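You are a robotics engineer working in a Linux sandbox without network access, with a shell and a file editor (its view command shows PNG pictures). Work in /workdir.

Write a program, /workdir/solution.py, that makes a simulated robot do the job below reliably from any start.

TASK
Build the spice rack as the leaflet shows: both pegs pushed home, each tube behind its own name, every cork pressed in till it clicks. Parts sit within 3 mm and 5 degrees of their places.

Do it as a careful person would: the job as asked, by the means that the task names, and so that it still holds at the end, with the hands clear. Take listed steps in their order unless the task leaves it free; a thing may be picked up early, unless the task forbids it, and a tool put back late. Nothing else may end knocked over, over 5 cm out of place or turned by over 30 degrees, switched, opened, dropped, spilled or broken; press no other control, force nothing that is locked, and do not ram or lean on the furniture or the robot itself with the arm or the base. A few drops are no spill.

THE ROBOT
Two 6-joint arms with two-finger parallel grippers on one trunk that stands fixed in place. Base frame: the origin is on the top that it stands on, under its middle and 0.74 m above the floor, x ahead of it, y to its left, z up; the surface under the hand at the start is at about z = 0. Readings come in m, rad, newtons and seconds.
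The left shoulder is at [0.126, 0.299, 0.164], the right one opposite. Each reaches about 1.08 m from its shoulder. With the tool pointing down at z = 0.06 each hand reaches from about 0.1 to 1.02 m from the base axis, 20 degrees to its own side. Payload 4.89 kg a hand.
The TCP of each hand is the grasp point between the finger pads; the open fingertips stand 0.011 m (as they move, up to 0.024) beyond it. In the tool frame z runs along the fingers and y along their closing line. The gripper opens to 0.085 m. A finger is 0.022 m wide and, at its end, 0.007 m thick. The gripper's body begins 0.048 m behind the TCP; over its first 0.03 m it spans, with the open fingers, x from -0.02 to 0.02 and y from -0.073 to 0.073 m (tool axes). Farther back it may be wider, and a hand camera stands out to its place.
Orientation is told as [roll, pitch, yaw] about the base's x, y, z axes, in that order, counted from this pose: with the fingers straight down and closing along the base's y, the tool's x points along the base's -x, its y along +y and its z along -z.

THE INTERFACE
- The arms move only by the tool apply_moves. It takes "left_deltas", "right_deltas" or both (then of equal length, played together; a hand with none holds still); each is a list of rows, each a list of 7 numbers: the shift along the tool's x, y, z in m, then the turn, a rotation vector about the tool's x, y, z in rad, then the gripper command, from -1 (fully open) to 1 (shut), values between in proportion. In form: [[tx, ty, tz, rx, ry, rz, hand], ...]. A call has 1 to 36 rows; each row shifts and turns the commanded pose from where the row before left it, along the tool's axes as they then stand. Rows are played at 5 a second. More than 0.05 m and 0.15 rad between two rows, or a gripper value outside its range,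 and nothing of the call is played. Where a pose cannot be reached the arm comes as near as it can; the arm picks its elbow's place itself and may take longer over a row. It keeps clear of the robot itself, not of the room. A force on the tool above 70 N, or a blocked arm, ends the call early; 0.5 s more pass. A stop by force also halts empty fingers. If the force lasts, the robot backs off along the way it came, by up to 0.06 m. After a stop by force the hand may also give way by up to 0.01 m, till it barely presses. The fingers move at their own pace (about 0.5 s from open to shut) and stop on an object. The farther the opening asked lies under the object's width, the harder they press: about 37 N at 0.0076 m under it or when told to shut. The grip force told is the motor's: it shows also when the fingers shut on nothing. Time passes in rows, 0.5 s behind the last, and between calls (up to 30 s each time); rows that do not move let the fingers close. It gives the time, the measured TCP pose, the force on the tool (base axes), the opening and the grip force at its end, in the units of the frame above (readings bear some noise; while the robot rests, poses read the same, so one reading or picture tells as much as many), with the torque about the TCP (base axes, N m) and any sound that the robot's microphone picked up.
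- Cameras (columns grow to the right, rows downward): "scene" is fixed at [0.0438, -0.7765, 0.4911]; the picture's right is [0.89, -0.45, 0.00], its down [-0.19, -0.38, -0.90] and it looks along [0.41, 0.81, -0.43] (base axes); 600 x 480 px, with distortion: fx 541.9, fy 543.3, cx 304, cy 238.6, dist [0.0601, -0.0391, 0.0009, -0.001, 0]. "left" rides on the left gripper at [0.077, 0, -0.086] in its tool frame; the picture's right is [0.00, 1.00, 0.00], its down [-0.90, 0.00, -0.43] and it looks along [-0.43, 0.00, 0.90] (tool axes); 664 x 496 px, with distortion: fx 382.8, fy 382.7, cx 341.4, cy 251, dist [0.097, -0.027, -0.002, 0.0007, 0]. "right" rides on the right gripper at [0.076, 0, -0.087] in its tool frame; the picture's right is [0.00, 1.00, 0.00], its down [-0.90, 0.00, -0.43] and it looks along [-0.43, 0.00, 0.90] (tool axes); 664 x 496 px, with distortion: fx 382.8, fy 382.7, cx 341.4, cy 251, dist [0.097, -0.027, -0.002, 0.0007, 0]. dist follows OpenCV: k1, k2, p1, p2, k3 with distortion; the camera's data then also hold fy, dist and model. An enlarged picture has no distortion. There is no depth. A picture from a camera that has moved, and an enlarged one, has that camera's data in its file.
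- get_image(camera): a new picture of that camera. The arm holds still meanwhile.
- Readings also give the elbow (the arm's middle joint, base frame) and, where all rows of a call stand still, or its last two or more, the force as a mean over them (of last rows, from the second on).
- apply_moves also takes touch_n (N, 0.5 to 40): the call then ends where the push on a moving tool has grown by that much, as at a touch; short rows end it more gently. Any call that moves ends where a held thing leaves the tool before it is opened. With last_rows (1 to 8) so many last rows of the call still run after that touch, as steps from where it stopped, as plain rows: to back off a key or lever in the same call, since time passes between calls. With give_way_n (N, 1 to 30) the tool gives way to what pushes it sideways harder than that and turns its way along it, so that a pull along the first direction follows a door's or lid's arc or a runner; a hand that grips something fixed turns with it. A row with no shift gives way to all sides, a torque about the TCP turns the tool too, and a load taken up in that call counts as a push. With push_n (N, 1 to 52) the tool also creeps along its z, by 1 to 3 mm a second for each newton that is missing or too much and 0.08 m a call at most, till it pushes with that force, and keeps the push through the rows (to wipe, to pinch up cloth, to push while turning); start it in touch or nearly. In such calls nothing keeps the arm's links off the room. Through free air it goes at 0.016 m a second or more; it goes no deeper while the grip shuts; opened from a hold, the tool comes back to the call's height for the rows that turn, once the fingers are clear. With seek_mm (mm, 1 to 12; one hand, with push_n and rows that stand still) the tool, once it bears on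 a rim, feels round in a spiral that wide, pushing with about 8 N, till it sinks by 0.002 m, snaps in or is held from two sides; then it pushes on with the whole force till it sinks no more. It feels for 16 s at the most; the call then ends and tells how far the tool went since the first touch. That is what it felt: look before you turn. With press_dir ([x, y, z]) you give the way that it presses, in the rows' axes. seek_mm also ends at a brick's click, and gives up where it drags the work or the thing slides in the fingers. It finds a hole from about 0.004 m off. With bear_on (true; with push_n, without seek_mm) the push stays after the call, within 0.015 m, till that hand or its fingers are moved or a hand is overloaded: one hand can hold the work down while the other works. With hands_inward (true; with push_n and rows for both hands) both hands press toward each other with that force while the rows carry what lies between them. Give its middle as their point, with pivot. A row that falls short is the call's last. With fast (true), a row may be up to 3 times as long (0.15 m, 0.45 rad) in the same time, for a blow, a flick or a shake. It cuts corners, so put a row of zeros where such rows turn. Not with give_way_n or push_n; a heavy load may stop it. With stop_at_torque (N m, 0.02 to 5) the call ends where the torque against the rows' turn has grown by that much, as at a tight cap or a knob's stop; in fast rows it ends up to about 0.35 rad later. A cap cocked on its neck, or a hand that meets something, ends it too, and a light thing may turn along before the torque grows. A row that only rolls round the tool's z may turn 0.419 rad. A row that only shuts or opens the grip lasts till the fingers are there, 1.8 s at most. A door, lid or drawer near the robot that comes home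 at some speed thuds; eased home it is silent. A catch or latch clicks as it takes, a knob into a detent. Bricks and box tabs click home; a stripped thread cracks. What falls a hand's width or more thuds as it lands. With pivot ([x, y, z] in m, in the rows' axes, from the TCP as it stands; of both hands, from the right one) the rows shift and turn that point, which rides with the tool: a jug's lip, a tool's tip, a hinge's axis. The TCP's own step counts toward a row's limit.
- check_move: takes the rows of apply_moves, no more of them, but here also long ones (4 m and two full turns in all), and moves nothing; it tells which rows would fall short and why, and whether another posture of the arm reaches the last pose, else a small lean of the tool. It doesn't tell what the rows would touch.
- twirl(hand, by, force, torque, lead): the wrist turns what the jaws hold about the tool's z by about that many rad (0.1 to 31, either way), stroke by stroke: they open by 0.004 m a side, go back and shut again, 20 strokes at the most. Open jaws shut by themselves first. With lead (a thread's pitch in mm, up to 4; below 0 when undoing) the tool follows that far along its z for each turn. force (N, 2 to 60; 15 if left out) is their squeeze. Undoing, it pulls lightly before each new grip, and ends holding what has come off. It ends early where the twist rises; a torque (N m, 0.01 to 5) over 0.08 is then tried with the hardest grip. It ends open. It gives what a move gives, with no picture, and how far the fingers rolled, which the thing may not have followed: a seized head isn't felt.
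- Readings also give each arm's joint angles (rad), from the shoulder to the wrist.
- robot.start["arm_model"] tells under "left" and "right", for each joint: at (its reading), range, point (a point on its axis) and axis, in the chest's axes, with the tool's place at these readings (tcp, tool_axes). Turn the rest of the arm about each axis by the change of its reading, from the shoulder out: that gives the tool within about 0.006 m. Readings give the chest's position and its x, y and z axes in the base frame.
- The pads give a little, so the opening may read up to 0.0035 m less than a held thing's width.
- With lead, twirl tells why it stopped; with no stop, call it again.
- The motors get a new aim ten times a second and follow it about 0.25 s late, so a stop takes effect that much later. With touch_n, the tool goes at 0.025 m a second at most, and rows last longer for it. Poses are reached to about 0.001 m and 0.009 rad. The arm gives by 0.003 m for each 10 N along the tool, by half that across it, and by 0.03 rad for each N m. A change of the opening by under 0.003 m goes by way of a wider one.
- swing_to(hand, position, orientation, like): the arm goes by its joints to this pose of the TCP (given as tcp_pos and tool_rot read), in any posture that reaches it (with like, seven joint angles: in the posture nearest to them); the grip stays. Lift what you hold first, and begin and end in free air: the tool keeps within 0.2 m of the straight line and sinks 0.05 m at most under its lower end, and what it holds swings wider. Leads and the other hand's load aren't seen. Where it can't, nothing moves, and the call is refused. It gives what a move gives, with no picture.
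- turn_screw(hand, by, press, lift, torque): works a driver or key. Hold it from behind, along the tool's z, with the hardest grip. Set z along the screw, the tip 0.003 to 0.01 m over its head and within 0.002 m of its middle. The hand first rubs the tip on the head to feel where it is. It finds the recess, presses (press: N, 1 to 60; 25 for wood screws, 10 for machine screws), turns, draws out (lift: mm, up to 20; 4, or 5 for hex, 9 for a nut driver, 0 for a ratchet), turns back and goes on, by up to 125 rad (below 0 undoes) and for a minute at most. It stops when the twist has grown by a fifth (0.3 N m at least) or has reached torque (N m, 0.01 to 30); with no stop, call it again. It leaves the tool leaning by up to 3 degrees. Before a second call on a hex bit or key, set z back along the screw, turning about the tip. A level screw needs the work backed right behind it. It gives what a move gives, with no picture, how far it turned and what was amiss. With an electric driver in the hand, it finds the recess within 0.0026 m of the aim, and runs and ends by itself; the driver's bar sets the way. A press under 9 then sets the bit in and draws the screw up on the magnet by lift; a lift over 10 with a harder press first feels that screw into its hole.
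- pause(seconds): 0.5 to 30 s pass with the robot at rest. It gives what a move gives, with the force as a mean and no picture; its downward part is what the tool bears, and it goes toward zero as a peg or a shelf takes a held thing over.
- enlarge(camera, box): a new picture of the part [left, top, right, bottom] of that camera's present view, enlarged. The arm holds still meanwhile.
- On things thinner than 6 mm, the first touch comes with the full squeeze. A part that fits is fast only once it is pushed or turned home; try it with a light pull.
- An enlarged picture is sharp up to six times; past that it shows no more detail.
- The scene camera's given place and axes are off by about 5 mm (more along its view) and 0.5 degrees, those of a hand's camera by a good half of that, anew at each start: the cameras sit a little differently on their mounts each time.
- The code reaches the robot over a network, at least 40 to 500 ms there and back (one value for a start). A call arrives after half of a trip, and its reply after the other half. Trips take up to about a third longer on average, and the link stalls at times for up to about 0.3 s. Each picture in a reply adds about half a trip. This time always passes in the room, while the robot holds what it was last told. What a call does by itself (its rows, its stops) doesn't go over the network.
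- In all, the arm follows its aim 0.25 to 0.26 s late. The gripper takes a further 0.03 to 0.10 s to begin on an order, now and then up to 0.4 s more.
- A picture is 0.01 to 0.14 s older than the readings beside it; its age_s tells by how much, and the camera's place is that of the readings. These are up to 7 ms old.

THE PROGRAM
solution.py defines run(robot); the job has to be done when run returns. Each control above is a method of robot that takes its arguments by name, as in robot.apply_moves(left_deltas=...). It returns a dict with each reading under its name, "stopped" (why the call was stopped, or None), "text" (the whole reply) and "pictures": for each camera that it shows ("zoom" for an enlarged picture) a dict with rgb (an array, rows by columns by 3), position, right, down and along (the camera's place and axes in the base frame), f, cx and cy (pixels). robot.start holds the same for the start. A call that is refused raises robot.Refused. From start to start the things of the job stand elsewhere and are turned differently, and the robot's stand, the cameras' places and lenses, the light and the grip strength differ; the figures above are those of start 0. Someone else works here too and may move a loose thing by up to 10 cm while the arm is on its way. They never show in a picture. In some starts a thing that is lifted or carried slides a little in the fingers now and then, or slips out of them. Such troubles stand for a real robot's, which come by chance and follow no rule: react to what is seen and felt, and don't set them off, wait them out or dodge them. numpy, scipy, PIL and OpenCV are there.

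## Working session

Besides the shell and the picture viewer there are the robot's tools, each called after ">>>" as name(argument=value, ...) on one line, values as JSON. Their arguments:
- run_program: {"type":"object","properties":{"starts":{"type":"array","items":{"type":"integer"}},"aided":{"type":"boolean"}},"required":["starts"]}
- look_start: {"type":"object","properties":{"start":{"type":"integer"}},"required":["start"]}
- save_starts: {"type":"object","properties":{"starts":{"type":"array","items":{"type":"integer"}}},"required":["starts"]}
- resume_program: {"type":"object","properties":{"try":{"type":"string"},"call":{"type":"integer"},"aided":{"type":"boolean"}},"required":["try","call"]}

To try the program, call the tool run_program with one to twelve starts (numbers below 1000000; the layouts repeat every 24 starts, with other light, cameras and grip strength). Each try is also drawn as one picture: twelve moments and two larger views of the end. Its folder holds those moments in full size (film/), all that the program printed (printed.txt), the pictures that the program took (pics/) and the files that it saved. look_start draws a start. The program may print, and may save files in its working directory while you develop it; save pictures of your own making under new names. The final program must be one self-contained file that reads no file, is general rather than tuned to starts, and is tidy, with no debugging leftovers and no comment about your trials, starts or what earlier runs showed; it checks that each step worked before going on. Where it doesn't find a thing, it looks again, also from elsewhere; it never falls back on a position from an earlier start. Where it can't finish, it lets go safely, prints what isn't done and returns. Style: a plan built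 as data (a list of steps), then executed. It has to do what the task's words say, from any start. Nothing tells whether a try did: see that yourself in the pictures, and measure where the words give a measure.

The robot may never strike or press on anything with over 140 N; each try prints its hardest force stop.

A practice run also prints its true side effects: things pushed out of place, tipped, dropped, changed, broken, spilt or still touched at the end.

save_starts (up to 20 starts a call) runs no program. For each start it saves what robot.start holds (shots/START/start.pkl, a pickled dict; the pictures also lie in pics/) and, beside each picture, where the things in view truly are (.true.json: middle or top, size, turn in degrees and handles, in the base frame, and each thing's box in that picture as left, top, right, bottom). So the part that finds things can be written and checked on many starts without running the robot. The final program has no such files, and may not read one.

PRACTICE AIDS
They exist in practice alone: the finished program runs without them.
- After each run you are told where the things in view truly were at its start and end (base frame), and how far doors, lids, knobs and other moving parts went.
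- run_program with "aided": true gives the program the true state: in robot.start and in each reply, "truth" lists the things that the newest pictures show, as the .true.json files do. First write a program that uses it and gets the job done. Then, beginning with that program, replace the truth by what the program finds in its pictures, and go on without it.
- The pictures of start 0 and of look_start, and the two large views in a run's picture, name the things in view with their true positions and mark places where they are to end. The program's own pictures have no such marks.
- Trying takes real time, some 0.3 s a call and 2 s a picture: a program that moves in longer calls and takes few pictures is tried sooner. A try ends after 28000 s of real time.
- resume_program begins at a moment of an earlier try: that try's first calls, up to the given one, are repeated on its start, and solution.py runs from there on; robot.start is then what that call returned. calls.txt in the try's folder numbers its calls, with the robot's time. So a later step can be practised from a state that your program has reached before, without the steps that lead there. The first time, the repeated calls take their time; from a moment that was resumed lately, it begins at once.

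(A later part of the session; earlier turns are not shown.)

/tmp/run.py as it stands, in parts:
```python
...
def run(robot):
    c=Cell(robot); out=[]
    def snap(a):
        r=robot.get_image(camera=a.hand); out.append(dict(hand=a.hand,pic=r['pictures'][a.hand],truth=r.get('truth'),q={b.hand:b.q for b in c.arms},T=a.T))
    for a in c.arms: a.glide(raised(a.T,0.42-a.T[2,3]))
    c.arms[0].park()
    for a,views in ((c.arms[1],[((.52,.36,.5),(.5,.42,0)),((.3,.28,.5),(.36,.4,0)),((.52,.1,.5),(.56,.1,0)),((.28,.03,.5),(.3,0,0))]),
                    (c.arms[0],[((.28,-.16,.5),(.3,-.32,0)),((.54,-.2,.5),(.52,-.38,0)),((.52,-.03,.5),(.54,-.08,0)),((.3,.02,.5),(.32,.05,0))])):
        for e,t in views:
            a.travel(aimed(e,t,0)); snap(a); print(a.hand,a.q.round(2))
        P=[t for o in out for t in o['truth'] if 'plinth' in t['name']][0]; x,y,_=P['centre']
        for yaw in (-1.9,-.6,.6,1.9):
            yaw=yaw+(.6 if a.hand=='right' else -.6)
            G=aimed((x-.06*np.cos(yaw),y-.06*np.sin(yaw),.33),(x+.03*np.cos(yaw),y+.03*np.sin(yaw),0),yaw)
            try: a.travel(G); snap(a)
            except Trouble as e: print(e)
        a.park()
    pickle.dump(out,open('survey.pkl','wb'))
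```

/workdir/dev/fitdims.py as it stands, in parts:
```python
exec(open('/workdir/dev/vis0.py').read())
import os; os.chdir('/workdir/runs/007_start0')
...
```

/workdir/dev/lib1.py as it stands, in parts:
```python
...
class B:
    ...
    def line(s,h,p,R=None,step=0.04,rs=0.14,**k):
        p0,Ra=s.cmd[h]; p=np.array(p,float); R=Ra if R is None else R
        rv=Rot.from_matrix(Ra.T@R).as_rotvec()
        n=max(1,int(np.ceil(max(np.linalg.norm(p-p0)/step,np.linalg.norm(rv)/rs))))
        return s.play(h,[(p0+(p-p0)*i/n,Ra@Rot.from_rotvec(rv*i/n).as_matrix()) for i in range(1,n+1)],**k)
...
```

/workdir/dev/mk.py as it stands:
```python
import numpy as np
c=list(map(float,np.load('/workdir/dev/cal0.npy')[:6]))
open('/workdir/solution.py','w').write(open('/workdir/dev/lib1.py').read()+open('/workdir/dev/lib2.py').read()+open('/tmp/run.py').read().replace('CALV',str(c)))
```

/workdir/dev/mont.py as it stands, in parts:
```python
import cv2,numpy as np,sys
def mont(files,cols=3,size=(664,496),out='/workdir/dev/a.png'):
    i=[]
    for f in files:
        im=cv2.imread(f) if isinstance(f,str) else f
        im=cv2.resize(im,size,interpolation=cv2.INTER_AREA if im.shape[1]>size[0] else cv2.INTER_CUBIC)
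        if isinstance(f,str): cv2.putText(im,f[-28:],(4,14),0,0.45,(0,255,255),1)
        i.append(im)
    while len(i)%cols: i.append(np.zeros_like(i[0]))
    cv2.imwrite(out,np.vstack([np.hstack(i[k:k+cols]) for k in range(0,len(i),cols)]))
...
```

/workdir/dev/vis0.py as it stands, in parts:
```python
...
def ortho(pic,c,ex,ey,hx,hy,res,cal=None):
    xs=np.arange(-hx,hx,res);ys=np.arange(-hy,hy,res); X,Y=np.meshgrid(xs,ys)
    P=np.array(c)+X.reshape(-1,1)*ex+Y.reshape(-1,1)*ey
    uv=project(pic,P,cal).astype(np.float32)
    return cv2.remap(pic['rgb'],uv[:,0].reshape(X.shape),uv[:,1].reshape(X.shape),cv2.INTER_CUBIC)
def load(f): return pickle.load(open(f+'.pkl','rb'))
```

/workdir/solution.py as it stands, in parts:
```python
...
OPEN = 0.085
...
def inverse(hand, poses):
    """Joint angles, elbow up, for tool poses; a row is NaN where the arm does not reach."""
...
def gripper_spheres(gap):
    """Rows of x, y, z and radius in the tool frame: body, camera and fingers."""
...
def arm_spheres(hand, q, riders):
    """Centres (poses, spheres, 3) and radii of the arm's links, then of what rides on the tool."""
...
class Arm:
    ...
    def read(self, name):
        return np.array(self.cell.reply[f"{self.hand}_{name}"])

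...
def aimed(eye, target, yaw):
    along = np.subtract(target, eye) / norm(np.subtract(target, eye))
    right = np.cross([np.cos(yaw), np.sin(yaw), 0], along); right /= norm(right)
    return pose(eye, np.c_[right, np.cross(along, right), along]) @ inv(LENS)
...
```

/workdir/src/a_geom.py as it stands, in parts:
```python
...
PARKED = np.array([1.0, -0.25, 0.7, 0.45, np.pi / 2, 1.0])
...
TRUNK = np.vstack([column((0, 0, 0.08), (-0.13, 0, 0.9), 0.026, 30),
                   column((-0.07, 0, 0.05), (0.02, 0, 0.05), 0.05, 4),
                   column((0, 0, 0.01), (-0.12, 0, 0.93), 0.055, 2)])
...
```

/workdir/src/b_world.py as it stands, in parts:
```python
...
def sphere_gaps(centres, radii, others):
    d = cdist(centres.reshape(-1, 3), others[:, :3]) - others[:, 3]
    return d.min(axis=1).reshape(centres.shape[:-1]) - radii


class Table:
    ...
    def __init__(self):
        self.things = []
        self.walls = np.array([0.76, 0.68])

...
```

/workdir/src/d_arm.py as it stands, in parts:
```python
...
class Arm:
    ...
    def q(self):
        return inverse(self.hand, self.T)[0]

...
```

View /workdir/runs/015_start2/film.png

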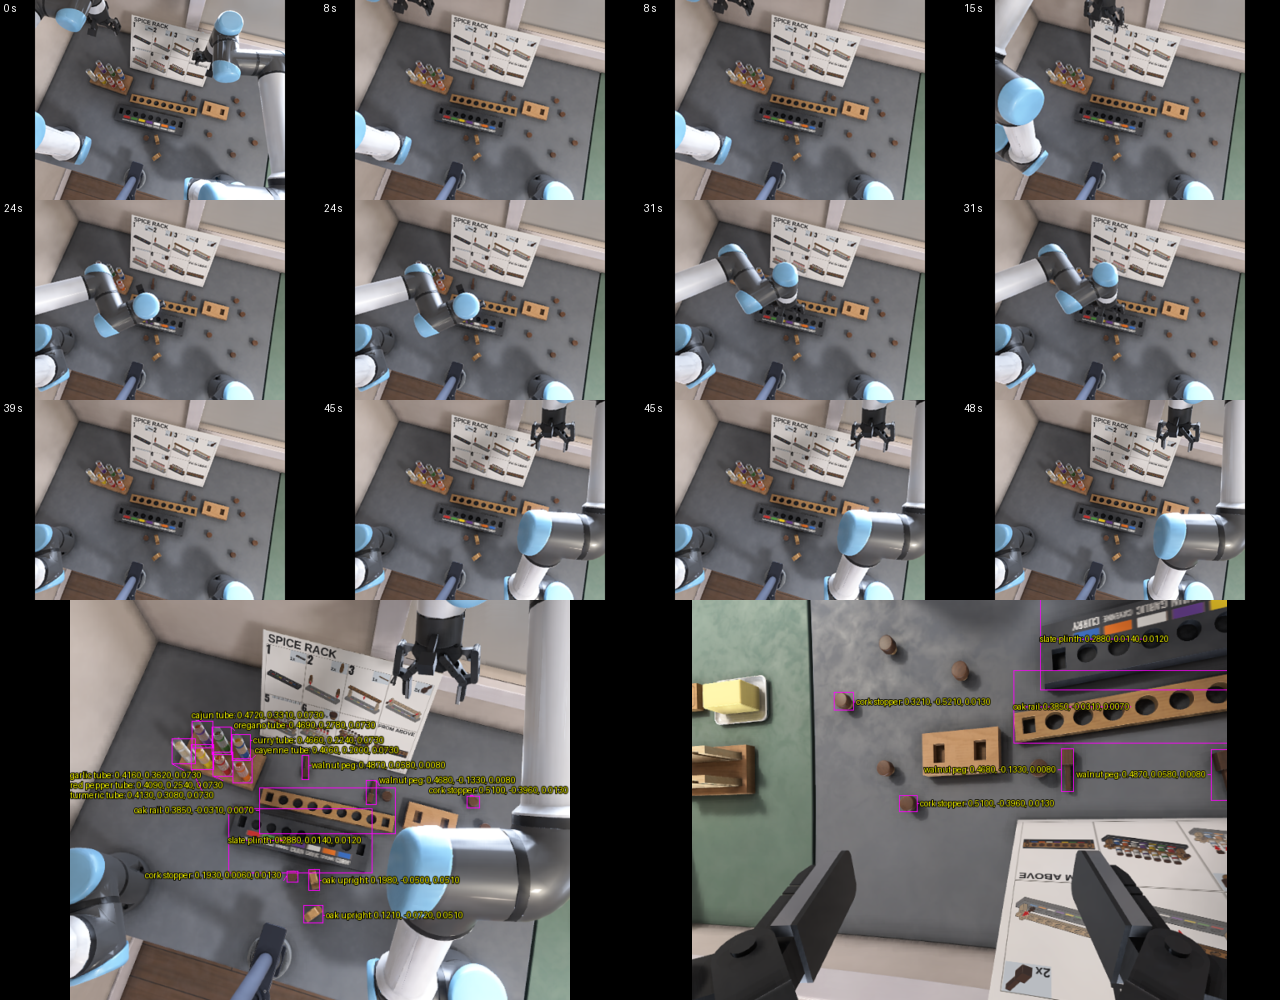

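```bash
cd /workdir; ls runs/015_start2 runs/015_start2/pics runs/015_start2/film| tr '\n' ' '; python3 - <<'EOF'
exec(open('solution.py').read())
for e,t in [((.54,-.2,.5),(.52,-.38,0)),((.52,-.03,.5),(.54,-.08,0)),((.52,.36,.5),(.5,.42,0)),((.52,.1,.5),(.56,.1,0))]:
    h='right' if e[1]<0 else 'left'
    c,r=arm_spheres(h,inverse(h,aimed(e,t,0)),gripper_spheres(OPEN)); i=np.argmax(c[0,:,0]+r); print(i,c[0,i].round(3),r[i])
EOF
```

```text
runs/015_start2: calls.txt film film.png pics printed.txt solution.py  runs/015_start2/film: 00_0s.png 01_8s.png 02_8s.png 03_15s.png 04_24s.png 05_24s.png 06_31s.png 07_31s.png 08_39s.png 09_45s.png 10_45s.png 11_48s.png  runs/015_start2/pics: 000_left.json 000_left.png 000_right.json 000_right.png 000_scene.json 000_scene.png 006_left.json 006_left.png 008_left.json 008_left.png 011_left.json 011_left.png 013_left.json 013_left.png 016_left.json 016_left.png 018_left.json 018_left.png 021_left.json 021_left.png 023_left.json 023_left.png 027_right.json 027_right.png 030_right.json 030_right.png 35 [ 0.689 -0.159  0.613] 0.042
34 [ 0.66  -0.015  0.608] 0.042
35 [0.669 0.346 0.619] 0.042
34 [0.656 0.097 0.614] 0.042
```

```bash
cd /workdir; cat > dev/ortho.py <<'EOF'
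exec(open('/workdir/dev/vis0.py').read())
import sys; sys.path.insert(0,'/workdir/dev'); from mont import mont
def grid(im,x0,y0,res):
    for x in np.arange(0,.91,.1): cv2.line(im,(0,int((x-x0)/res)),(12,int((x-x0)/res)),(0,255,255)); cv2.putText(im,'%.1f'%x,(14,int((x-x0)/res)+4),0,.4,(0,255,255))
    for y in np.arange(-.7,.81,.1): cv2.line(im,(int((y-y0)/res),0),(int((y-y0)/res),12),(0,255,255)); cv2.putText(im,'%.1f'%y,(int((y-y0)/res)-10,24),0,.4,(0,255,255))
    return im
rows=[]
for s in (0,4,9):
    o=pickle.load(open(f'runs/015_start{s}/survey.pkl','rb')); r=[]
    for k in (0,9):
        im=ortho(o[k]['pic'],[.45,0.05,0],np.array([0,1,0]),np.array([1,0,0]),.8,.5,.0016)[:,:,::-1].copy()
        r.append(grid(im,-.05,-.75,.0016))
    rows.append(np.hstack(r))
cv2.imwrite('dev/a.png',np.vstack(rows))
EOF
python3 dev/ortho.py
```

```text
(no output)
```

View /workdir/dev/a.png

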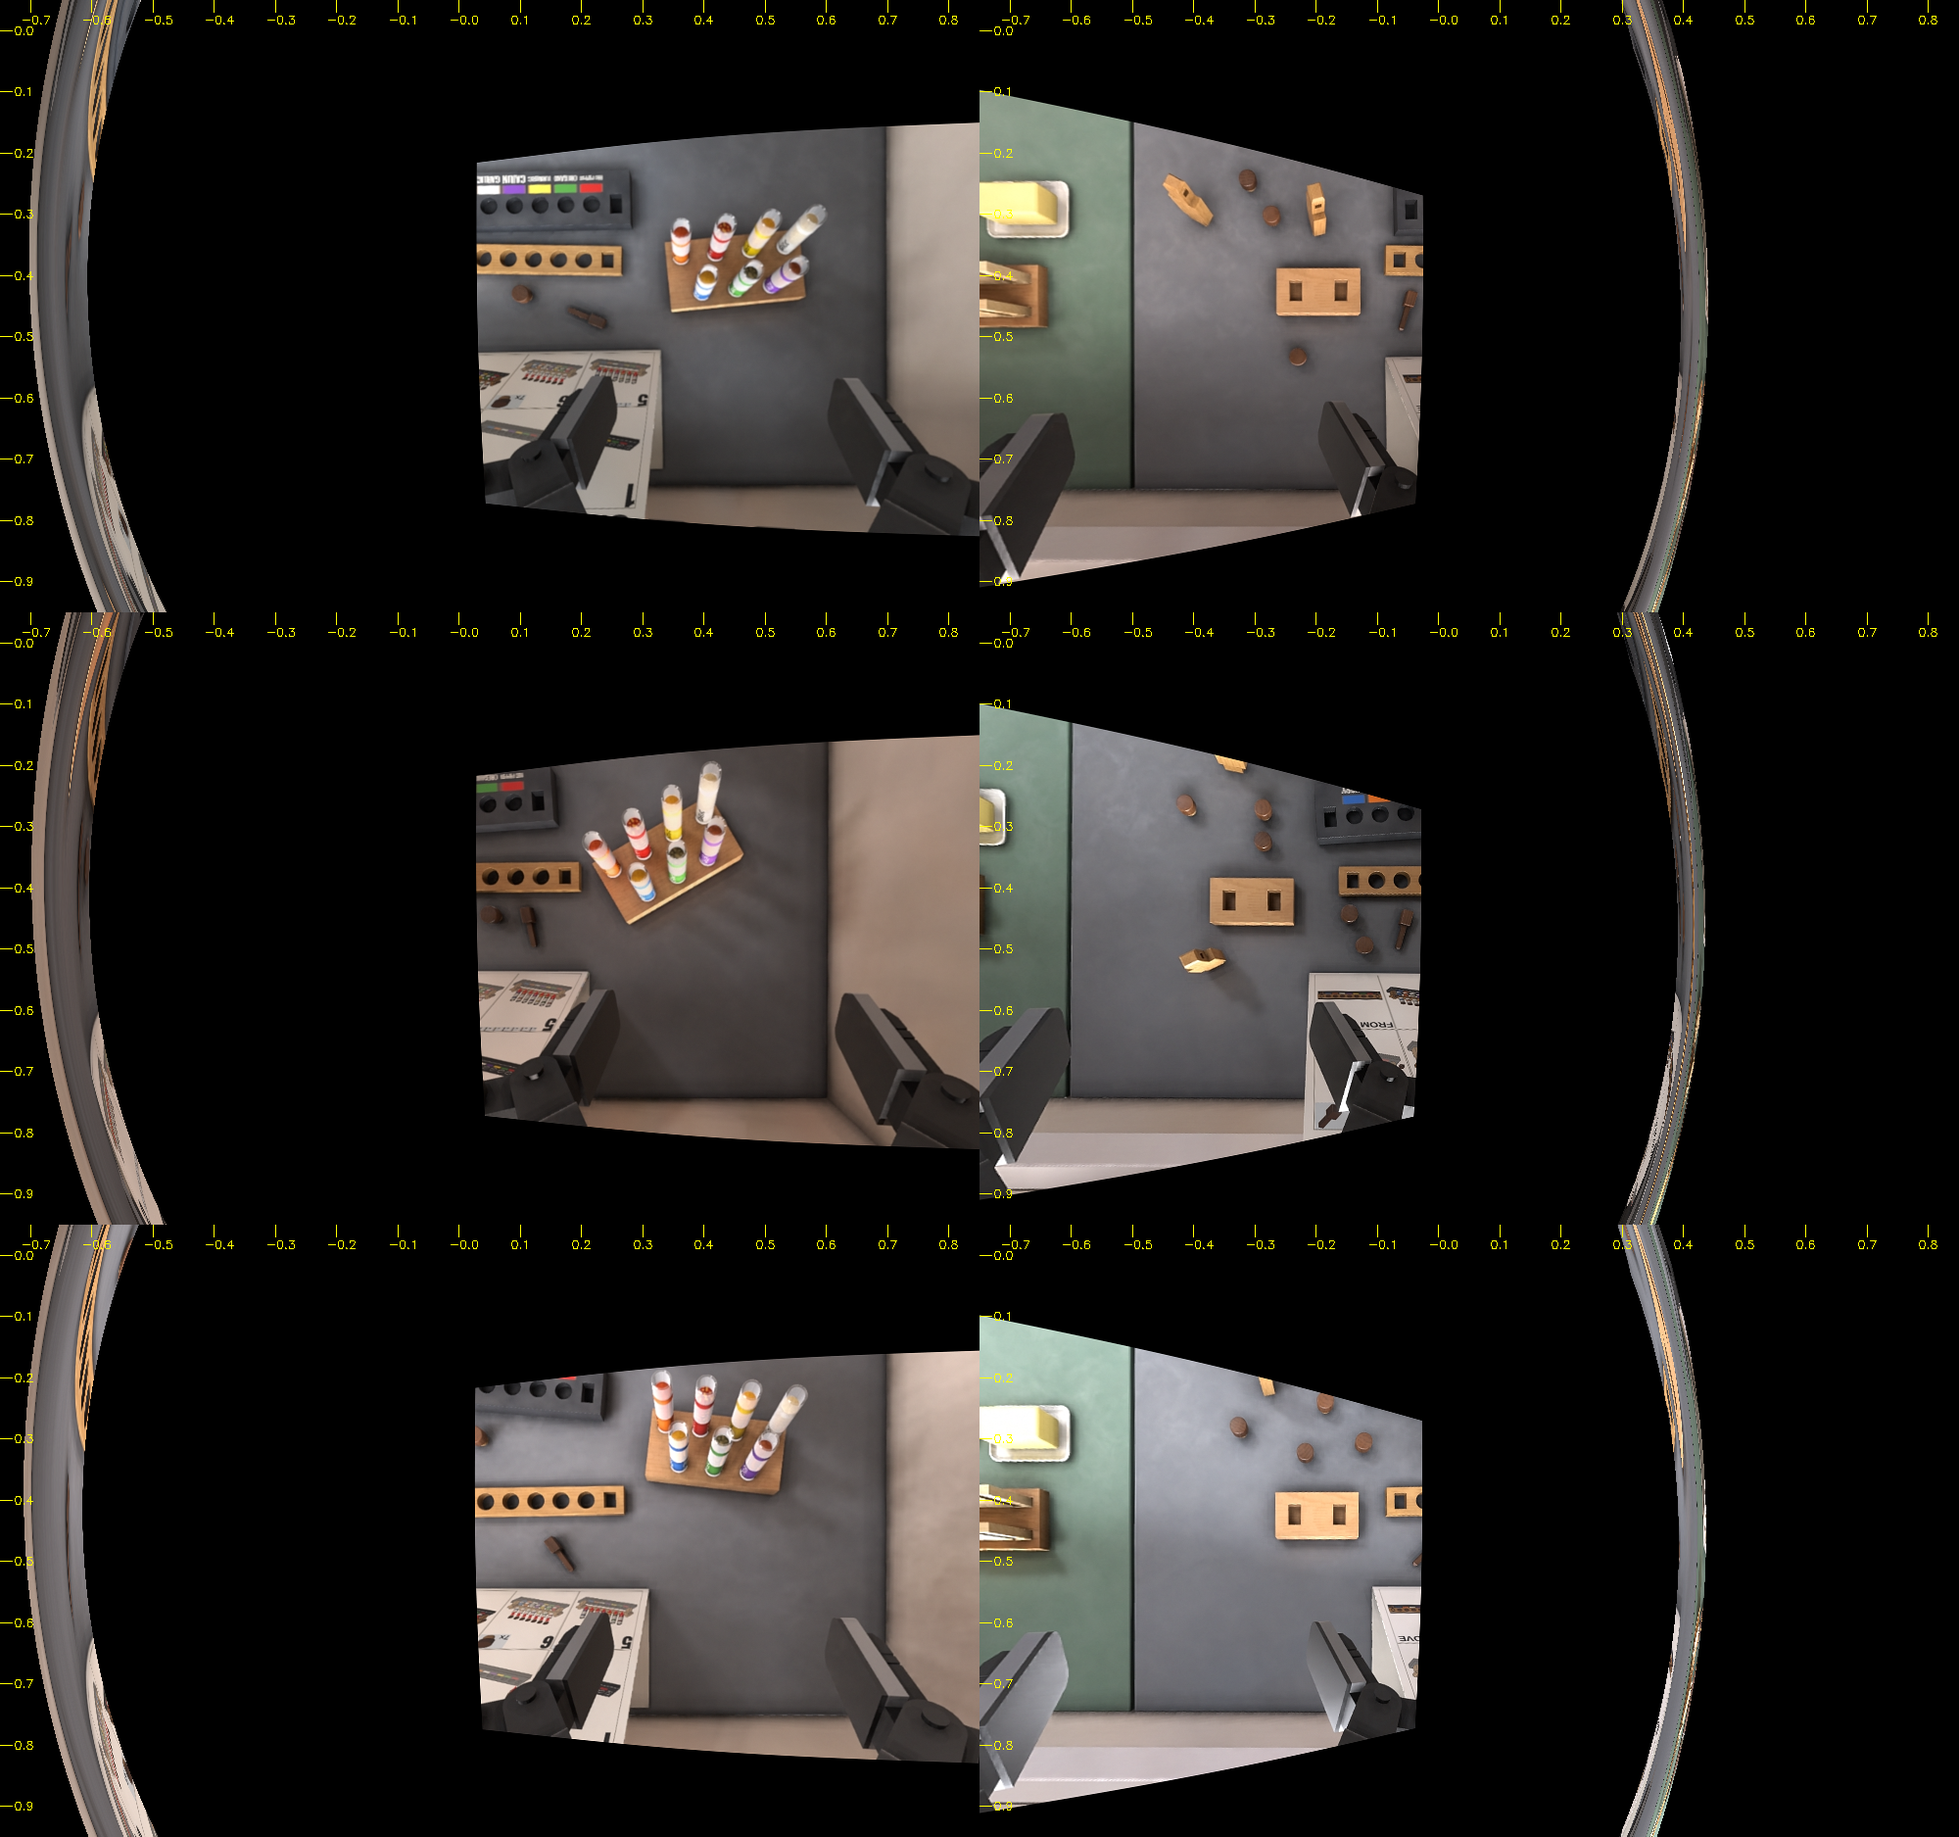

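```bash
cd /workdir; python3 - <<'EOF'
s=open('/tmp/run.py').read()
s=s.replace("[((.52,.36,.5),(.5,.42,0)),((.3,.28,.5),(.36,.4,0)),((.52,.1,.5),(.56,.1,0)),((.28,.03,.5),(.3,0,0))]","[((.47,.36,.5),(.52,.42,0)),((.28,.28,.5),(.3,.36,0)),((.48,.08,.5),(.54,.06,0)),((.22,.05,.5),(.2,0,0))]")
s=s.replace("[((.28,-.16,.5),(.3,-.32,0)),((.54,-.2,.5),(.52,-.38,0)),((.52,-.03,.5),(.54,-.08,0)),((.3,.02,.5),(.32,.05,0))]","[((.24,-.16,.5),(.22,-.32,0)),((.49,-.22,.5),(.54,-.38,0)),((.47,-.08,.5),(.48,-.14,0)),((.3,-.02,.5),(.3,.02,0))]")
s=s.replace("; print(a.hand,a.q.round(2))","")
open('/tmp/run.py','w').write(s)
EOF
sed -i 's/np.array(\[0.76, 0.68\])/np.array([0.70, 0.585])/' src/b_world.py
cat src/a_geom.py src/b_world.py src/d_arm.py /tmp/run.py > solution.py; python3 - <<'EOF'
exec(open('solution.py').read())
for e,t in [((.47,.36,.5),(.52,.42,0)),((.28,.28,.5),(.3,.36,0)),((.48,.08,.5),(.54,.06,0)),((.22,.05,.5),(.2,0,0)),((.24,-.16,.5),(.22,-.32,0)),((.49,-.22,.5),(.54,-.38,0)),((.47,-.08,.5),(.48,-.14,0)),((.3,-.02,.5),(.3,.02,0))]:
    h='right' if e[1]<0 else 'left'; q=inverse(h,aimed(e,t,0))
    c,r=arm_spheres(h,q,gripper_spheres(OPEN)); print(h,q.round(2),(c[0,:,:2]+r[:,None]).max(0).round(3),sphere_gaps(c,r,TRUNK).min().round(3))
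c,r=arm_spheres('left',PARKED,gripper_spheres(OPEN));print((c[0,:,:2]+r[:,None]).max(0))
EOF
```

```text
left [[-0.11  0.1   1.3   1.07  1.72 -0.07]] [0.646 0.523] 0.18
left [[ 0.07 -0.27  1.64  0.95  1.69  0.12]] [0.463 0.459] 0.176
left [[0.34 0.35 0.99 1.05 1.43 0.31]] [0.653 0.446] 0.182
left [[ 0.59 -0.08  1.52  1.08  1.23  0.5 ]] [0.411 0.472] 0.198
right [[ 0.42 -0.14  1.54  0.84  1.63  0.52]] [ 0.431 -0.081] 0.187
right [[0.18 0.27 1.1  0.96 1.79 0.28]] [ 0.666 -0.136] 0.176
right [[0.37 0.4  0.93 0.89 1.52 0.38]] [ 0.654 -0.015] 0.184
right [[0.56 0.1  1.33 1.08 1.28 0.49]] [0.487 0.059] 0.196
[0.14825318 0.54988972]
```

>>> run_program(starts=[12,13,15,17,18,20,21,22,26,34,35], aided=true)

```text
start 12: the program ran to its end; ended at 71 s after 37 calls; force stops 0; side effects: none; picture: runs/016_start12/film.png
truly, at the start (base frame, m): slate plinth middle [0.291, 0.0, 0.012], turned -92.0 degrees; oak upright middle [0.255, -0.235, 0.051], turned -1.0 degrees; walnut peg middle [0.453, 0.014, 0.008], turned 34.0 degrees; oak upright middle [0.448, -0.165, 0.051], turned -133.0 degrees; walnut peg middle [0.402, -0.108, 0.008], turned 114.0 degrees; oak rail middle [0.129, 0.124, 0.007], turned -80.0 degrees; red pepper tube middle [0.372, 0.282, 0.073], turned -74.0 degrees; oregano tube middle [0.42, 0.324, 0.073], turned -74.0 degrees; turmeric tube middle [0.357, 0.334, 0.073], turned -74.0 degrees; cajun tube middle [0.406, 0.376, 0.073], turned -74.0 degrees; cayenne tube middle [0.386, 0.23, 0.073], turned -74.0 degrees; curry tube middle [0.435, 0.272, 0.073], turned -74.0 degrees; cork stopper middle [0.222, -0.328, 0.013], turned -83.0 degrees; cork stopper middle [0.553, -0.342, 0.013], turned -176.0 degrees; cork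 stopper middle [0.33, -0.391, 0.013], turned -13.0 degrees; cork stopper middle [0.316, -0.469, 0.013], turned -49.0 degrees
truly, at the end (base frame, m): slate plinth middle [0.291, 0.0, 0.012], turned -92.0 degrees; oak upright middle [0.255, -0.235, 0.051], turned -1.0 degrees; walnut peg middle [0.453, 0.014, 0.008], turned 34.0 degrees; oak upright middle [0.448, -0.165, 0.051], turned -133.0 degrees; walnut peg middle [0.402, -0.108, 0.008], turned 114.0 degrees; oak rail middle [0.129, 0.124, 0.007], turned -80.0 degrees; red pepper tube middle [0.372, 0.282, 0.073], turned -74.0 degrees; oregano tube middle [0.42, 0.324, 0.073], turned -74.0 degrees; turmeric tube middle [0.357, 0.334, 0.073], turned -74.0 degrees; cajun tube middle [0.406, 0.376, 0.073], turned -74.0 degrees; garlic tube middle [0.343, 0.386, 0.073], turned -74.0 degrees; cayenne tube middle [0.386, 0.23, 0.073], turned -74.0 degrees; curry tube middle [0.435, 0.272, 0.073], turned -74.0 degrees; cork stopper middle [0.222, -0.328, 0.013], turned -83.0 degrees; cork stopper middle [0.553, -0.342, 0.013], turned -176.0 degrees; cork stopper middle [0.33, -0.391, 0.013], turned -13.0 degrees

start 13: the program ran to its end; ended at 71 s after 37 calls; force stops 0; side effects: none; picture: runs/016_start13/film.png
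truly, at the start (base frame, m): slate plinth middle [0.159, 0.132, 0.012], turned -176.0 degrees; oak upright middle [0.355, -0.179, 0.051], turned -97.0 degrees; walnut peg middle [0.473, -0.02, 0.008], turned -132.0 degrees; oak upright middle [0.218, -0.101, 0.051], turned 73.0 degrees; walnut peg middle [0.488, -0.141, 0.008], turned 87.0 degrees; oak rail middle [0.399, 0.05, 0.007], turned -90.0 degrees; red pepper tube middle [0.347, 0.373, 0.073], turned -111.0 degrees; oregano tube middle [0.411, 0.377, 0.073], turned -111.0 degrees; turmeric tube middle [0.366, 0.423, 0.073], turned -111.0 degrees; cajun tube middle [0.43, 0.428, 0.073], turned -111.0 degrees; garlic tube middle [0.385, 0.474, 0.073], turned -111.0 degrees; cayenne tube middle [0.328, 0.322, 0.073], turned -111.0 degrees; curry tube middle [0.392, 0.327, 0.073], turned -111.0 degrees; cork stopper middle [0.319, -0.031, 0.013], turned -120.0 degrees; cork stopper middle [0.279, -0.2, 0.013], turned -75.0 degrees; cork stopper middle [0.219, 0.025, 0.013], turned -62.0 degrees
truly, at the end (base frame, m): slate plinth middle [0.159, 0.132, 0.012], turned -176.0 degrees; oak upright middle [0.355, -0.179, 0.051], turned -97.0 degrees; walnut peg middle [0.473, -0.02, 0.008], turned -132.0 degrees; oak upright middle [0.218, -0.101, 0.051], turned 73.0 degrees; walnut peg middle [0.488, -0.141, 0.008], turned 87.0 degrees; oak rail middle [0.399, 0.05, 0.007], turned -90.0 degrees; red pepper tube middle [0.347, 0.373, 0.073], turned -111.0 degrees; oregano tube middle [0.411, 0.377, 0.073], turned -111.0 degrees; turmeric tube middle [0.366, 0.423, 0.073], turned -111.0 degrees; cajun tube middle [0.43, 0.428, 0.073], turned -111.0 degrees; garlic tube middle [0.385, 0.474, 0.073], turned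 -111.0 degrees; cayenne tube middle [0.328, 0.322, 0.073], turned -111.0 degrees; curry tube middle [0.392, 0.327, 0.073], turned -111.0 degrees; cork stopper middle [0.319, -0.031, 0.013], turned -120.0 degrees; cork stopper middle [0.279, -0.2, 0.013], turned -75.0 degrees; cork stopper middle [0.219, 0.025, 0.013], turned -62.0 degrees

start 15: the program ran to its end; ended at 74 s after 37 calls; force stops 0; side effects: none; picture: runs/016_start15/film.png
truly, at the start (base frame, m): slate plinth middle [0.333, 0.068, 0.012], turned -98.0 degrees; oak upright middle [0.221, 0.024, 0.051], turned -39.0 degrees; walnut peg middle [0.452, 0.243, 0.008], turned 113.0 degrees; oak upright middle [0.348, -0.158, 0.051], turned 21.0 degrees; walnut peg middle [0.459, -0.051, 0.008], turned 178.0 degrees; oak rail middle [0.132, 0.134, 0.007], turned -91.0 degrees; red pepper tube middle [0.39, 0.394, 0.073], turned -91.0 degrees; oregano tube middle [0.448, 0.42, 0.073], turned -91.0 degrees; turmeric tube middle [0.39, 0.448, 0.073], turned -91.0 degrees; cajun tube middle [0.449, 0.474, 0.073], turned -91.0 degrees; garlic tube middle [0.391, 0.502, 0.073], turned -91.0 degrees; cayenne tube middle [0.389, 0.34, 0.073], turned -91.0 degrees; curry tube middle [0.447, 0.366, 0.073], turned -91.0 degrees; cork stopper middle [0.254, -0.171, 0.013], turned -116.0 degrees; cork stopper middle [0.236, -0.069, 0.013], turned 177.0 degrees; cork stopper middle [0.182, -0.28, 0.013], turned -80.0 degrees
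truly, at the end (base frame, m): slate plinth middle [0.333, 0.068, 0.012], turned -98.0 degrees; oak upright middle [0.221, 0.024, 0.051], turned -39.0 degrees; walnut peg middle [0.452, 0.243, 0.008], turned 113.0 degrees; oak upright middle [0.348, -0.158, 0.051], turned 21.0 degrees; walnut peg middle [0.459, -0.051, 0.008], turned 178.0 degrees; oak rail middle [0.132, 0.134, 0.007], turned -91.0 degrees; red pepper tube middle [0.39, 0.394, 0.073], turned -91.0 degrees; oregano tube middle [0.448, 0.42, 0.073], turned -91.0 degrees; turmeric tube middle [0.39, 0.448, 0.073], turned -91.0 degrees; cajun tube middle [0.449, 0.474, 0.073], turned -91.0 degrees; garlic tube middle [0.391, 0.502, 0.073], turned -91.0 degrees; cayenne tube middle [0.389, 0.34, 0.073], turned -91.0 degrees; curry tube middle [0.447, 0.366, 0.073], turned -91.0 degrees; cork stopper middle [0.254, -0.171, 0.013], turned -116.0 degrees; cork stopper middle [0.236, -0.069, 0.013], turned 177.0 degrees; cork stopper middle [0.182, -0.28, 0.013], turned -80.0 degrees

start 17: the program ran to its end; ended at 78 s after 37 calls; force stops 0; side effects: none; picture: runs/016_start17/film.png
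truly, at the start (base frame, m): slate plinth middle [0.214, 0.086, 0.012], turned -86.0 degrees; oak upright middle [0.208, -0.357, 0.051], turned 122.0 degrees; walnut peg middle [0.463, 0.157, 0.008], turned 170.0 degrees; oak upright middle [0.422, -0.429, 0.051], turned -152.0 degrees; walnut peg middle [0.471, -0.12, 0.008], turned -157.0 degrees; oak rail middle [0.399, 0.009, 0.007], turned -86.0 degrees; red pepper tube middle [0.366, 0.305, 0.073], turned -68.0 degrees; oregano tube middle [0.409, 0.352, 0.073], turned -68.0 degrees; turmeric tube middle [0.345, 0.355, 0.073], turned -68.0 degrees; cajun tube middle [0.389, 0.402, 0.073], turned -68.0 degrees; garlic tube middle [0.325, 0.405, 0.073], turned -68.0 degrees; cayenne tube middle [0.387, 0.255, 0.073], turned -68.0 degrees; curry tube middle [0.43, 0.303, 0.073], turned -68.0 degrees; cork stopper middle [0.275, -0.14, 0.013], turned 137.0 degrees; cork stopper middle [0.196, -0.216, 0.013], turned -51.0 degrees; cork stopper middle [0.317, -0.088, 0.013], turned -103.0 degrees
truly, at the end (base frame, m): slate plinth middle [0.214, 0.086, 0.012], turned -86.0 degrees; oak upright middle [0.208, -0.357, 0.051], turned 122.0 degrees; walnut peg middle [0.463, 0.157, 0.008], turned 170.0 degrees; oak upright middle [0.422, -0.429, 0.051], turned -152.0 degrees; walnut peg middle [0.471, -0.12, 0.008], turned -157.0 degrees; oak rail middle [0.399, 0.009, 0.007], turned -86.0 degrees; red pepper tube middle [0.366, 0.305, 0.073], turned -68.0 degrees; oregano tube middle [0.409, 0.352, 0.073], turned -68.0 degrees; turmeric tube middle [0.345, 0.355, 0.073], turned -68.0 degrees; cajun tube middle [0.389, 0.402, 0.073], turned -68.0 degrees; garlic tube middle [0.325, 0.405, 0.073], turned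 -68.0 degrees; cayenne tube middle [0.387, 0.255, 0.073], turned -68.0 degrees; curry tube middle [0.43, 0.303, 0.073], turned -68.0 degrees; cork stopper middle [0.275, -0.14, 0.013], turned 137.0 degrees; cork stopper middle [0.196, -0.216, 0.013], turned -51.0 degrees; cork stopper middle [0.317, -0.088, 0.013], turned -103.0 degrees

start 18: the program ran to its end; ended at 80 s after 37 calls; force stops 0; side effects: none; picture: runs/016_start18/film.png
truly, at the start (base frame, m): slate plinth middle [0.187, 0.078, 0.012], turned 79.0 degrees; oak upright middle [0.41, -0.201, 0.051], turned 63.0 degrees; walnut peg middle [0.413, 0.054, 0.008], turned -75.0 degrees; oak upright middle [0.286, -0.283, 0.051], turned 126.0 degrees; walnut peg middle [0.446, -0.022, 0.008], turned -63.0 degrees; oak rail middle [0.331, -0.027, 0.007], turned 90.0 degrees; red pepper tube middle [0.331, 0.33, 0.073], turned -89.0 degrees; oregano tube middle [0.389, 0.358, 0.073], turned -89.0 degrees; turmeric tube middle [0.33, 0.384, 0.073], turned -89.0 degrees; cajun tube middle [0.388, 0.412, 0.073], turned -89.0 degrees; garlic tube middle [0.329, 0.438, 0.073], turned -89.0 degrees; cayenne tube middle [0.332, 0.276, 0.073], turned -89.0 degrees; curry tube middle [0.389, 0.304, 0.073], turned -89.0 degrees; cork stopper middle [0.435, -0.075, 0.013], turned 93.0 degrees; cork stopper middle [0.15, -0.269, 0.013], turned -89.0 degrees; cork stopper middle [0.177, -0.399, 0.013], turned -163.0 degrees
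truly, at the end (base frame, m): slate plinth middle [0.187, 0.078, 0.012], turned 79.0 degrees; oak upright middle [0.41, -0.201, 0.051], turned 63.0 degrees; walnut peg middle [0.413, 0.054, 0.008], turned -75.0 degrees; oak upright middle [0.286, -0.283, 0.051], turned 126.0 degrees; walnut peg middle [0.446, -0.022, 0.008], turned -63.0 degrees; oak rail middle [0.331, -0.027, 0.007], turned 90.0 degrees; red pepper tube middle [0.331, 0.33, 0.073], turned -89.0 degrees; oregano tube middle [0.389, 0.358, 0.073], turned -89.0 degrees; turmeric tube middle [0.33, 0.384, 0.073], turned -89.0 degrees; cajun tube middle [0.388, 0.412, 0.073], turned -89.0 degrees; garlic tube middle [0.329, 0.438, 0.073], turned -89.0 degrees; cayenne tube middle [0.332, 0.276, 0.073], turned -89.0 degrees; curry tube middle [0.389, 0.304, 0.073], turned -89.0 degrees; cork stopper middle [0.435, -0.075, 0.013], turned 93.0 degrees; cork stopper middle [0.15, -0.269, 0.013], turned -89.0 degrees; cork stopper middle [0.177, -0.399, 0.013], turned -163.0 degrees

start 20: the program ran to its end; ended at 77 s after 37 calls; force stops 0; side effects: none; picture: runs/016_start20/film.png
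truly, at the start (base frame, m): slate plinth middle [0.191, 0.095, 0.012], turned 87.0 degrees; oak upright middle [0.208, -0.275, 0.051], turned -20.0 degrees; walnut peg middle [0.453, 0.098, 0.008], turned 21.0 degrees; oak upright middle [0.617, -0.26, 0.051], turned 158.0 degrees; walnut peg middle [0.477, -0.064, 0.008], turned 34.0 degrees; oak rail middle [0.362, -0.017, 0.007], turned -97.0 degrees; red pepper tube middle [0.361, 0.296, 0.073], turned -80.0 degrees; oregano tube middle [0.413, 0.332, 0.073], turned -80.0 degrees; turmeric tube middle [0.352, 0.349, 0.073], turned -80.0 degrees; cajun tube middle [0.404, 0.385, 0.073], turned -80.0 degrees; garlic tube middle [0.342, 0.402, 0.073], turned -80.0 degrees; cayenne tube middle [0.37, 0.242, 0.073], turned -80.0 degrees; curry tube middle [0.422, 0.279, 0.073], turned -80.0 degrees; cork stopper middle [0.365, -0.341, 0.013], turned 1.0 degrees; cork stopper middle [0.402, -0.448, 0.013], turned 87.0 degrees; cork stopper middle [0.222, -0.127, 0.013], turned -156.0 degrees
truly, at the end (base frame, m): slate plinth middle [0.191, 0.095, 0.012], turned 87.0 degrees; oak upright middle [0.208, -0.275, 0.051], turned -20.0 degrees; walnut peg middle [0.453, 0.098, 0.008], turned 21.0 degrees; oak upright middle [0.617, -0.26, 0.051], turned 158.0 degrees; walnut peg middle [0.477, -0.064, 0.008], turned 34.0 degrees; oak rail middle [0.362, -0.017, 0.007], turned -97.0 degrees; red pepper tube middle [0.361, 0.296, 0.073], turned -80.0 degrees; oregano tube middle [0.413, 0.332, 0.073], turned -80.0 degrees; turmeric tube middle [0.352, 0.349, 0.073], turned -80.0 degrees; cajun tube middle [0.404, 0.385, 0.073], turned -80.0 degrees; garlic tube middle [0.342, 0.402, 0.073], turned -80.0 degrees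; cayenne tube middle [0.37, 0.242, 0.073], turned -80.0 degrees; curry tube middle [0.422, 0.279, 0.073], turned -80.0 degrees; cork stopper middle [0.365, -0.341, 0.013], turned 1.0 degrees; cork stopper middle [0.402, -0.448, 0.013], turned 87.0 degrees; cork stopper middle [0.222, -0.127, 0.013], turned -156.0 degrees

start 21: the program ran to its end; ended at 67 s after 37 calls; force stops 0; side effects: none; picture: runs/016_start21/film.png
truly, at the start (base frame, m): slate plinth middle [0.306, 0.108, 0.012], turned -87.0 degrees; oak upright middle [0.475, -0.331, 0.051], turned -98.0 degrees; walnut peg middle [0.473, 0.248, 0.008], turned -143.0 degrees; oak upright middle [0.269, -0.282, 0.022], turned 106.0 degrees; walnut peg middle [0.465, 0.013, 0.008], turned -149.0 degrees; oak rail middle [0.4, 0.085, 0.007], turned -91.0 degrees; red pepper tube middle [0.407, 0.374, 0.073], turned -90.0 degrees; oregano tube middle [0.465, 0.401, 0.073], turned -90.0 degrees; turmeric tube middle [0.407, 0.428, 0.073], turned -90.0 degrees; cajun tube middle [0.464, 0.455, 0.073], turned -90.0 degrees; garlic tube middle [0.406, 0.482, 0.073], turned -90.0 degrees; cayenne tube middle [0.407, 0.32, 0.073], turned -90.0 degrees; curry tube middle [0.465, 0.347, 0.073], turned -90.0 degrees; cork stopper middle [0.207, 0.124, 0.013], turned -119.0 degrees; cork stopper middle [0.125, -0.125, 0.013], turned 10.0 degrees; cork stopper middle [0.123, -0.306, 0.013], turned -13.0 degrees
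truly, at the end (base frame, m): slate plinth middle [0.306, 0.108, 0.012], turned -87.0 degrees; oak upright middle [0.475, -0.331, 0.051], turned -98.0 degrees; walnut peg middle [0.473, 0.248, 0.008], turned -143.0 degrees; oak upright middle [0.269, -0.282, 0.022], turned 106.0 degrees; walnut peg middle [0.465, 0.013, 0.008], turned -149.0 degrees; oak rail middle [0.4, 0.085, 0.007], turned -91.0 degrees; red pepper tube middle [0.407, 0.374, 0.073], turned -90.0 degrees; oregano tube middle [0.465, 0.401, 0.073], turned -90.0 degrees; turmeric tube middle [0.407, 0.428, 0.073], turned -90.0 degrees; cajun tube middle [0.464, 0.455, 0.073], turned -90.0 degrees; garlic tube middle [0.406, 0.482, 0.073], turned -90.0 degrees; cayenne tube middle [0.407, 0.32, 0.073], turned -90.0 degrees; curry tube middle [0.465, 0.347, 0.073], turned -90.0 degrees; cork stopper middle [0.207, 0.124, 0.013], turned -119.0 degrees; cork stopper middle [0.125, -0.125, 0.013], turned 10.0 degrees; cork stopper middle [0.123, -0.306, 0.013], turned -13.0 degrees

start 22: the program ran to its end; ended at 86 s after 38 calls; force stops 0; side effects: none; picture: runs/016_start22/film.png
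truly, at the start (base frame, m): slate plinth middle [0.254, 0.118, 0.012], turned -87.0 degrees; oak upright middle [0.36, -0.371, 0.051], turned 14.0 degrees; walnut peg middle [0.439, 0.224, 0.008], turned 25.0 degrees; oak upright middle [0.596, -0.158, 0.051], turned -157.0 degrees; walnut peg middle [0.448, 0.028, 0.008], turned -19.0 degrees; oak rail middle [0.347, 0.117, 0.007], turned -90.0 degrees; red pepper tube middle [0.378, 0.404, 0.073], turned -82.0 degrees; oregano tube middle [0.432, 0.438, 0.073], turned -82.0 degrees; turmeric tube middle [0.37, 0.457, 0.073], turned -82.0 degrees; cajun tube middle [0.424, 0.492, 0.073], turned -82.0 degrees; garlic tube middle [0.363, 0.511, 0.073], turned -82.0 degrees; cayenne tube middle [0.385, 0.35, 0.073], turned -82.0 degrees; curry tube middle [0.439, 0.385, 0.073], turned -82.0 degrees; cork stopper middle [0.282, -0.245, 0.013], turned -134.0 degrees; cork stopper middle [0.425, -0.299, 0.013], turned 23.0 degrees; cork stopper middle [0.111, -0.222, 0.013], turned -176.0 degrees
truly, at the end (base frame, m): slate plinth middle [0.254, 0.118, 0.012], turned -87.0 degrees; oak upright middle [0.36, -0.371, 0.051], turned 14.0 degrees; walnut peg middle [0.439, 0.224, 0.008], turned 25.0 degrees; oak upright middle [0.596, -0.158, 0.051], turned -157.0 degrees; walnut peg middle [0.448, 0.028, 0.008], turned -19.0 degrees; oak rail middle [0.347, 0.117, 0.007], turned -90.0 degrees; red pepper tube middle [0.378, 0.404, 0.073], turned -82.0 degrees; oregano tube middle [0.432, 0.438, 0.073], turned -82.0 degrees; turmeric tube middle [0.37, 0.457, 0.073], turned -82.0 degrees; cajun tube middle [0.424, 0.492, 0.073], turned -82.0 degrees; garlic tube middle [0.363, 0.511, 0.073], turned -82.0 degrees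; cayenne tube middle [0.385, 0.35, 0.073], turned -82.0 degrees; curry tube middle [0.439, 0.385, 0.073], turned -82.0 degrees; cork stopper middle [0.282, -0.245, 0.013], turned -134.0 degrees; cork stopper middle [0.425, -0.299, 0.013], turned 23.0 degrees; cork stopper middle [0.111, -0.222, 0.013], turned -176.0 degrees

start 26: the program ran to its end; ended at 70 s after 37 calls; force stops 0; side effects: none; picture: runs/016_start26/film.png
truly, at the start (base frame, m): slate plinth middle [0.288, 0.014, 0.012], turned -87.0 degrees; oak upright middle [0.198, -0.05, 0.051], turned 119.0 degrees; walnut peg middle [0.487, 0.058, 0.008], turned -79.0 degrees; oak upright middle [0.121, -0.072, 0.051], turned 51.0 degrees; walnut peg middle [0.468, -0.133, 0.008], turned -90.0 degrees; oak rail middle [0.385, -0.031, 0.007], turned 93.0 degrees; red pepper tube middle [0.409, 0.254, 0.073], turned -94.0 degrees; oregano tube middle [0.469, 0.278, 0.073], turned -94.0 degrees; turmeric tube middle [0.413, 0.308, 0.073], turned -94.0 degrees; cajun tube middle [0.472, 0.331, 0.073], turned -94.0 degrees; garlic tube middle [0.416, 0.362, 0.073], turned -94.0 degrees; cayenne tube middle [0.406, 0.2, 0.073], turned -94.0 degrees; curry tube middle [0.466, 0.224, 0.073], turned -94.0 degrees; cork stopper middle [0.193, 0.006, 0.013], turned 65.0 degrees; cork stopper middle [0.321, -0.521, 0.013], turned 59.0 degrees; cork stopper middle [0.51, -0.396, 0.013], turned 78.0 degrees
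truly, at the end (base frame, m): slate plinth middle [0.288, 0.014, 0.012], turned -87.0 degrees; oak upright middle [0.198, -0.05, 0.051], turned 119.0 degrees; walnut peg middle [0.487, 0.058, 0.008], turned -79.0 degrees; oak upright middle [0.121, -0.072, 0.051], turned 51.0 degrees; walnut peg middle [0.468, -0.133, 0.008], turned -90.0 degrees; oak rail middle [0.385, -0.031, 0.007], turned 93.0 degrees; red pepper tube middle [0.409, 0.254, 0.073], turned -94.0 degrees; oregano tube middle [0.469, 0.278, 0.073], turned -94.0 degrees; turmeric tube middle [0.413, 0.308, 0.073], turned -94.0 degrees; cajun tube middle [0.472, 0.331, 0.073], turned -94.0 degrees; garlic tube middle [0.416, 0.362, 0.073], turned -94.0 degrees; cayenne tube middle [0.406, 0.2, 0.073], turned -94.0 degrees; curry tube middle [0.466, 0.224, 0.073], turned -94.0 degrees; cork stopper middle [0.193, 0.006, 0.013], turned 65.0 degrees; cork stopper middle [0.321, -0.521, 0.013], turned 59.0 degrees; cork stopper middle [0.51, -0.396, 0.013], turned 78.0 degrees

start 34: the program ran to its end; ended at 70 s after 37 calls; force stops 0; side effects: none; picture: runs/016_start34/film.png
truly, at the start (base frame, m): slate plinth middle [0.29, 0.015, 0.012], turned -89.0 degrees; oak upright middle [0.199, -0.094, 0.051], turned 4.0 degrees; walnut peg middle [0.477, 0.138, 0.008], turned -62.0 degrees; oak upright middle [0.339, -0.214, 0.051], turned -43.0 degrees; walnut peg middle [0.491, -0.075, 0.008], turned -103.0 degrees; oak rail middle [0.405, 0.002, 0.007], turned -89.0 degrees; red pepper tube middle [0.398, 0.298, 0.073], turned -101.0 degrees; oregano tube middle [0.46, 0.314, 0.073], turned -101.0 degrees; turmeric tube middle [0.407, 0.351, 0.073], turned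 -101.0 degrees; cajun tube middle [0.469, 0.367, 0.073], turned -101.0 degrees; garlic tube middle [0.417, 0.404, 0.073], turned -101.0 degrees; cayenne tube middle [0.388, 0.245, 0.073], turned -101.0 degrees; curry tube middle [0.45, 0.26, 0.073], turned -101.0 degrees; cork stopper middle [0.505, -0.249, 0.013], turned 33.0 degrees; cork stopper middle [0.396, -0.398, 0.013], turned -17.0 degrees; cork stopper middle [0.212, -0.214, 0.013], turned 9.0 degrees
truly, at the end (base frame, m): slate plinth middle [0.29, 0.015, 0.012], turned -89.0 degrees; oak upright middle [0.199, -0.094, 0.051], turned 4.0 degrees; walnut peg middle [0.477, 0.138, 0.008], turned -62.0 degrees; oak upright middle [0.339, -0.214, 0.051], turned -43.0 degrees; walnut peg middle [0.491, -0.075, 0.008], turned -103.0 degrees; oak rail middle [0.405, 0.002, 0.007], turned -89.0 degrees; red pepper tube middle [0.398, 0.298, 0.073], turned -101.0 degrees; oregano tube middle [0.46, 0.314, 0.073], turned -101.0 degrees; turmeric tube middle [0.407, 0.351, 0.073], turned -101.0 degrees; cajun tube middle [0.469, 0.367, 0.073], turned -101.0 degrees; garlic tube middle [0.417, 0.404, 0.073], turned -101.0 degrees; cayenne tube middle [0.388, 0.245, 0.073], turned -101.0 degrees; curry tube middle [0.45, 0.26, 0.073], turned -101.0 degrees; cork stopper middle [0.147, -0.321, 0.013], turned -11.0 degrees; cork stopper middle [0.505, -0.249, 0.013], turned 33.0 degrees; cork stopper middle [0.396, -0.398, 0.013], turned -17.0 degrees

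start 35: the program ran to its end; ended at 72 s after 37 calls; force stops 0; side effects: none; picture: runs/016_start35/film.png
truly, at the start (base frame, m): slate plinth middle [0.284, -0.003, 0.012], turned -95.0 degrees; oak upright middle [0.457, -0.19, 0.051], turned -139.0 degrees; walnut peg middle [0.479, 0.11, 0.008], turned -98.0 degrees; oak upright middle [0.645, -0.312, 0.051], turned -155.0 degrees; walnut peg middle [0.479, -0.048, 0.008], turned -34.0 degrees; oak rail middle [0.391, 0.006, 0.007], turned -89.0 degrees; red pepper tube middle [0.397, 0.282, 0.073], turned -76.0 degrees; oregano tube middle [0.447, 0.322, 0.073], turned -76.0 degrees; turmeric tube middle [0.384, 0.335, 0.073], turned -76.0 degrees; cajun tube middle [0.434, 0.375, 0.073], turned -76.0 degrees; garlic tube middle [0.371, 0.387, 0.073], turned -76.0 degrees; cayenne tube middle [0.41, 0.23, 0.073], turned -76.0 degrees; curry tube middle [0.46, 0.27, 0.073], turned -76.0 degrees; cork stopper middle [0.181, -0.108, 0.013], turned 61.0 degrees; cork stopper middle [0.217, -0.388, 0.013], turned 85.0 degrees; cork stopper middle [0.308, -0.309, 0.013], turned 64.0 degrees
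truly, at the end (base frame, m): slate plinth middle [0.284, -0.003, 0.012], turned -95.0 degrees; oak upright middle [0.457, -0.19, 0.051], turned -139.0 degrees; walnut peg middle [0.479, 0.11, 0.008], turned -98.0 degrees; oak upright middle [0.645, -0.312, 0.051], turned -155.0 degrees; walnut peg middle [0.479, -0.048, 0.008], turned -34.0 degrees; oak rail middle [0.391, 0.006, 0.007], turned -89.0 degrees; red pepper tube middle [0.397, 0.282, 0.073], turned -76.0 degrees; oregano tube middle [0.447, 0.322, 0.073], turned -76.0 degrees; turmeric tube middle [0.384, 0.335, 0.073], turned -76.0 degrees; cajun tube middle [0.434, 0.375, 0.073], turned -76.0 degrees; garlic tube middle [0.371, 0.387, 0.073], turned -76.0 degrees; cayenne tube middle [0.41, 0.23, 0.073], turned -76.0 degrees; curry tube middle [0.46, 0.27, 0.073], turned -76.0 degrees; cork stopper middle [0.181, -0.108, 0.013], turned 61.0 degrees; cork stopper middle [0.217, -0.388, 0.013], turned 85.0 degrees; cork stopper middle [0.308, -0.309, 0.013], turned 64.0 degrees
```

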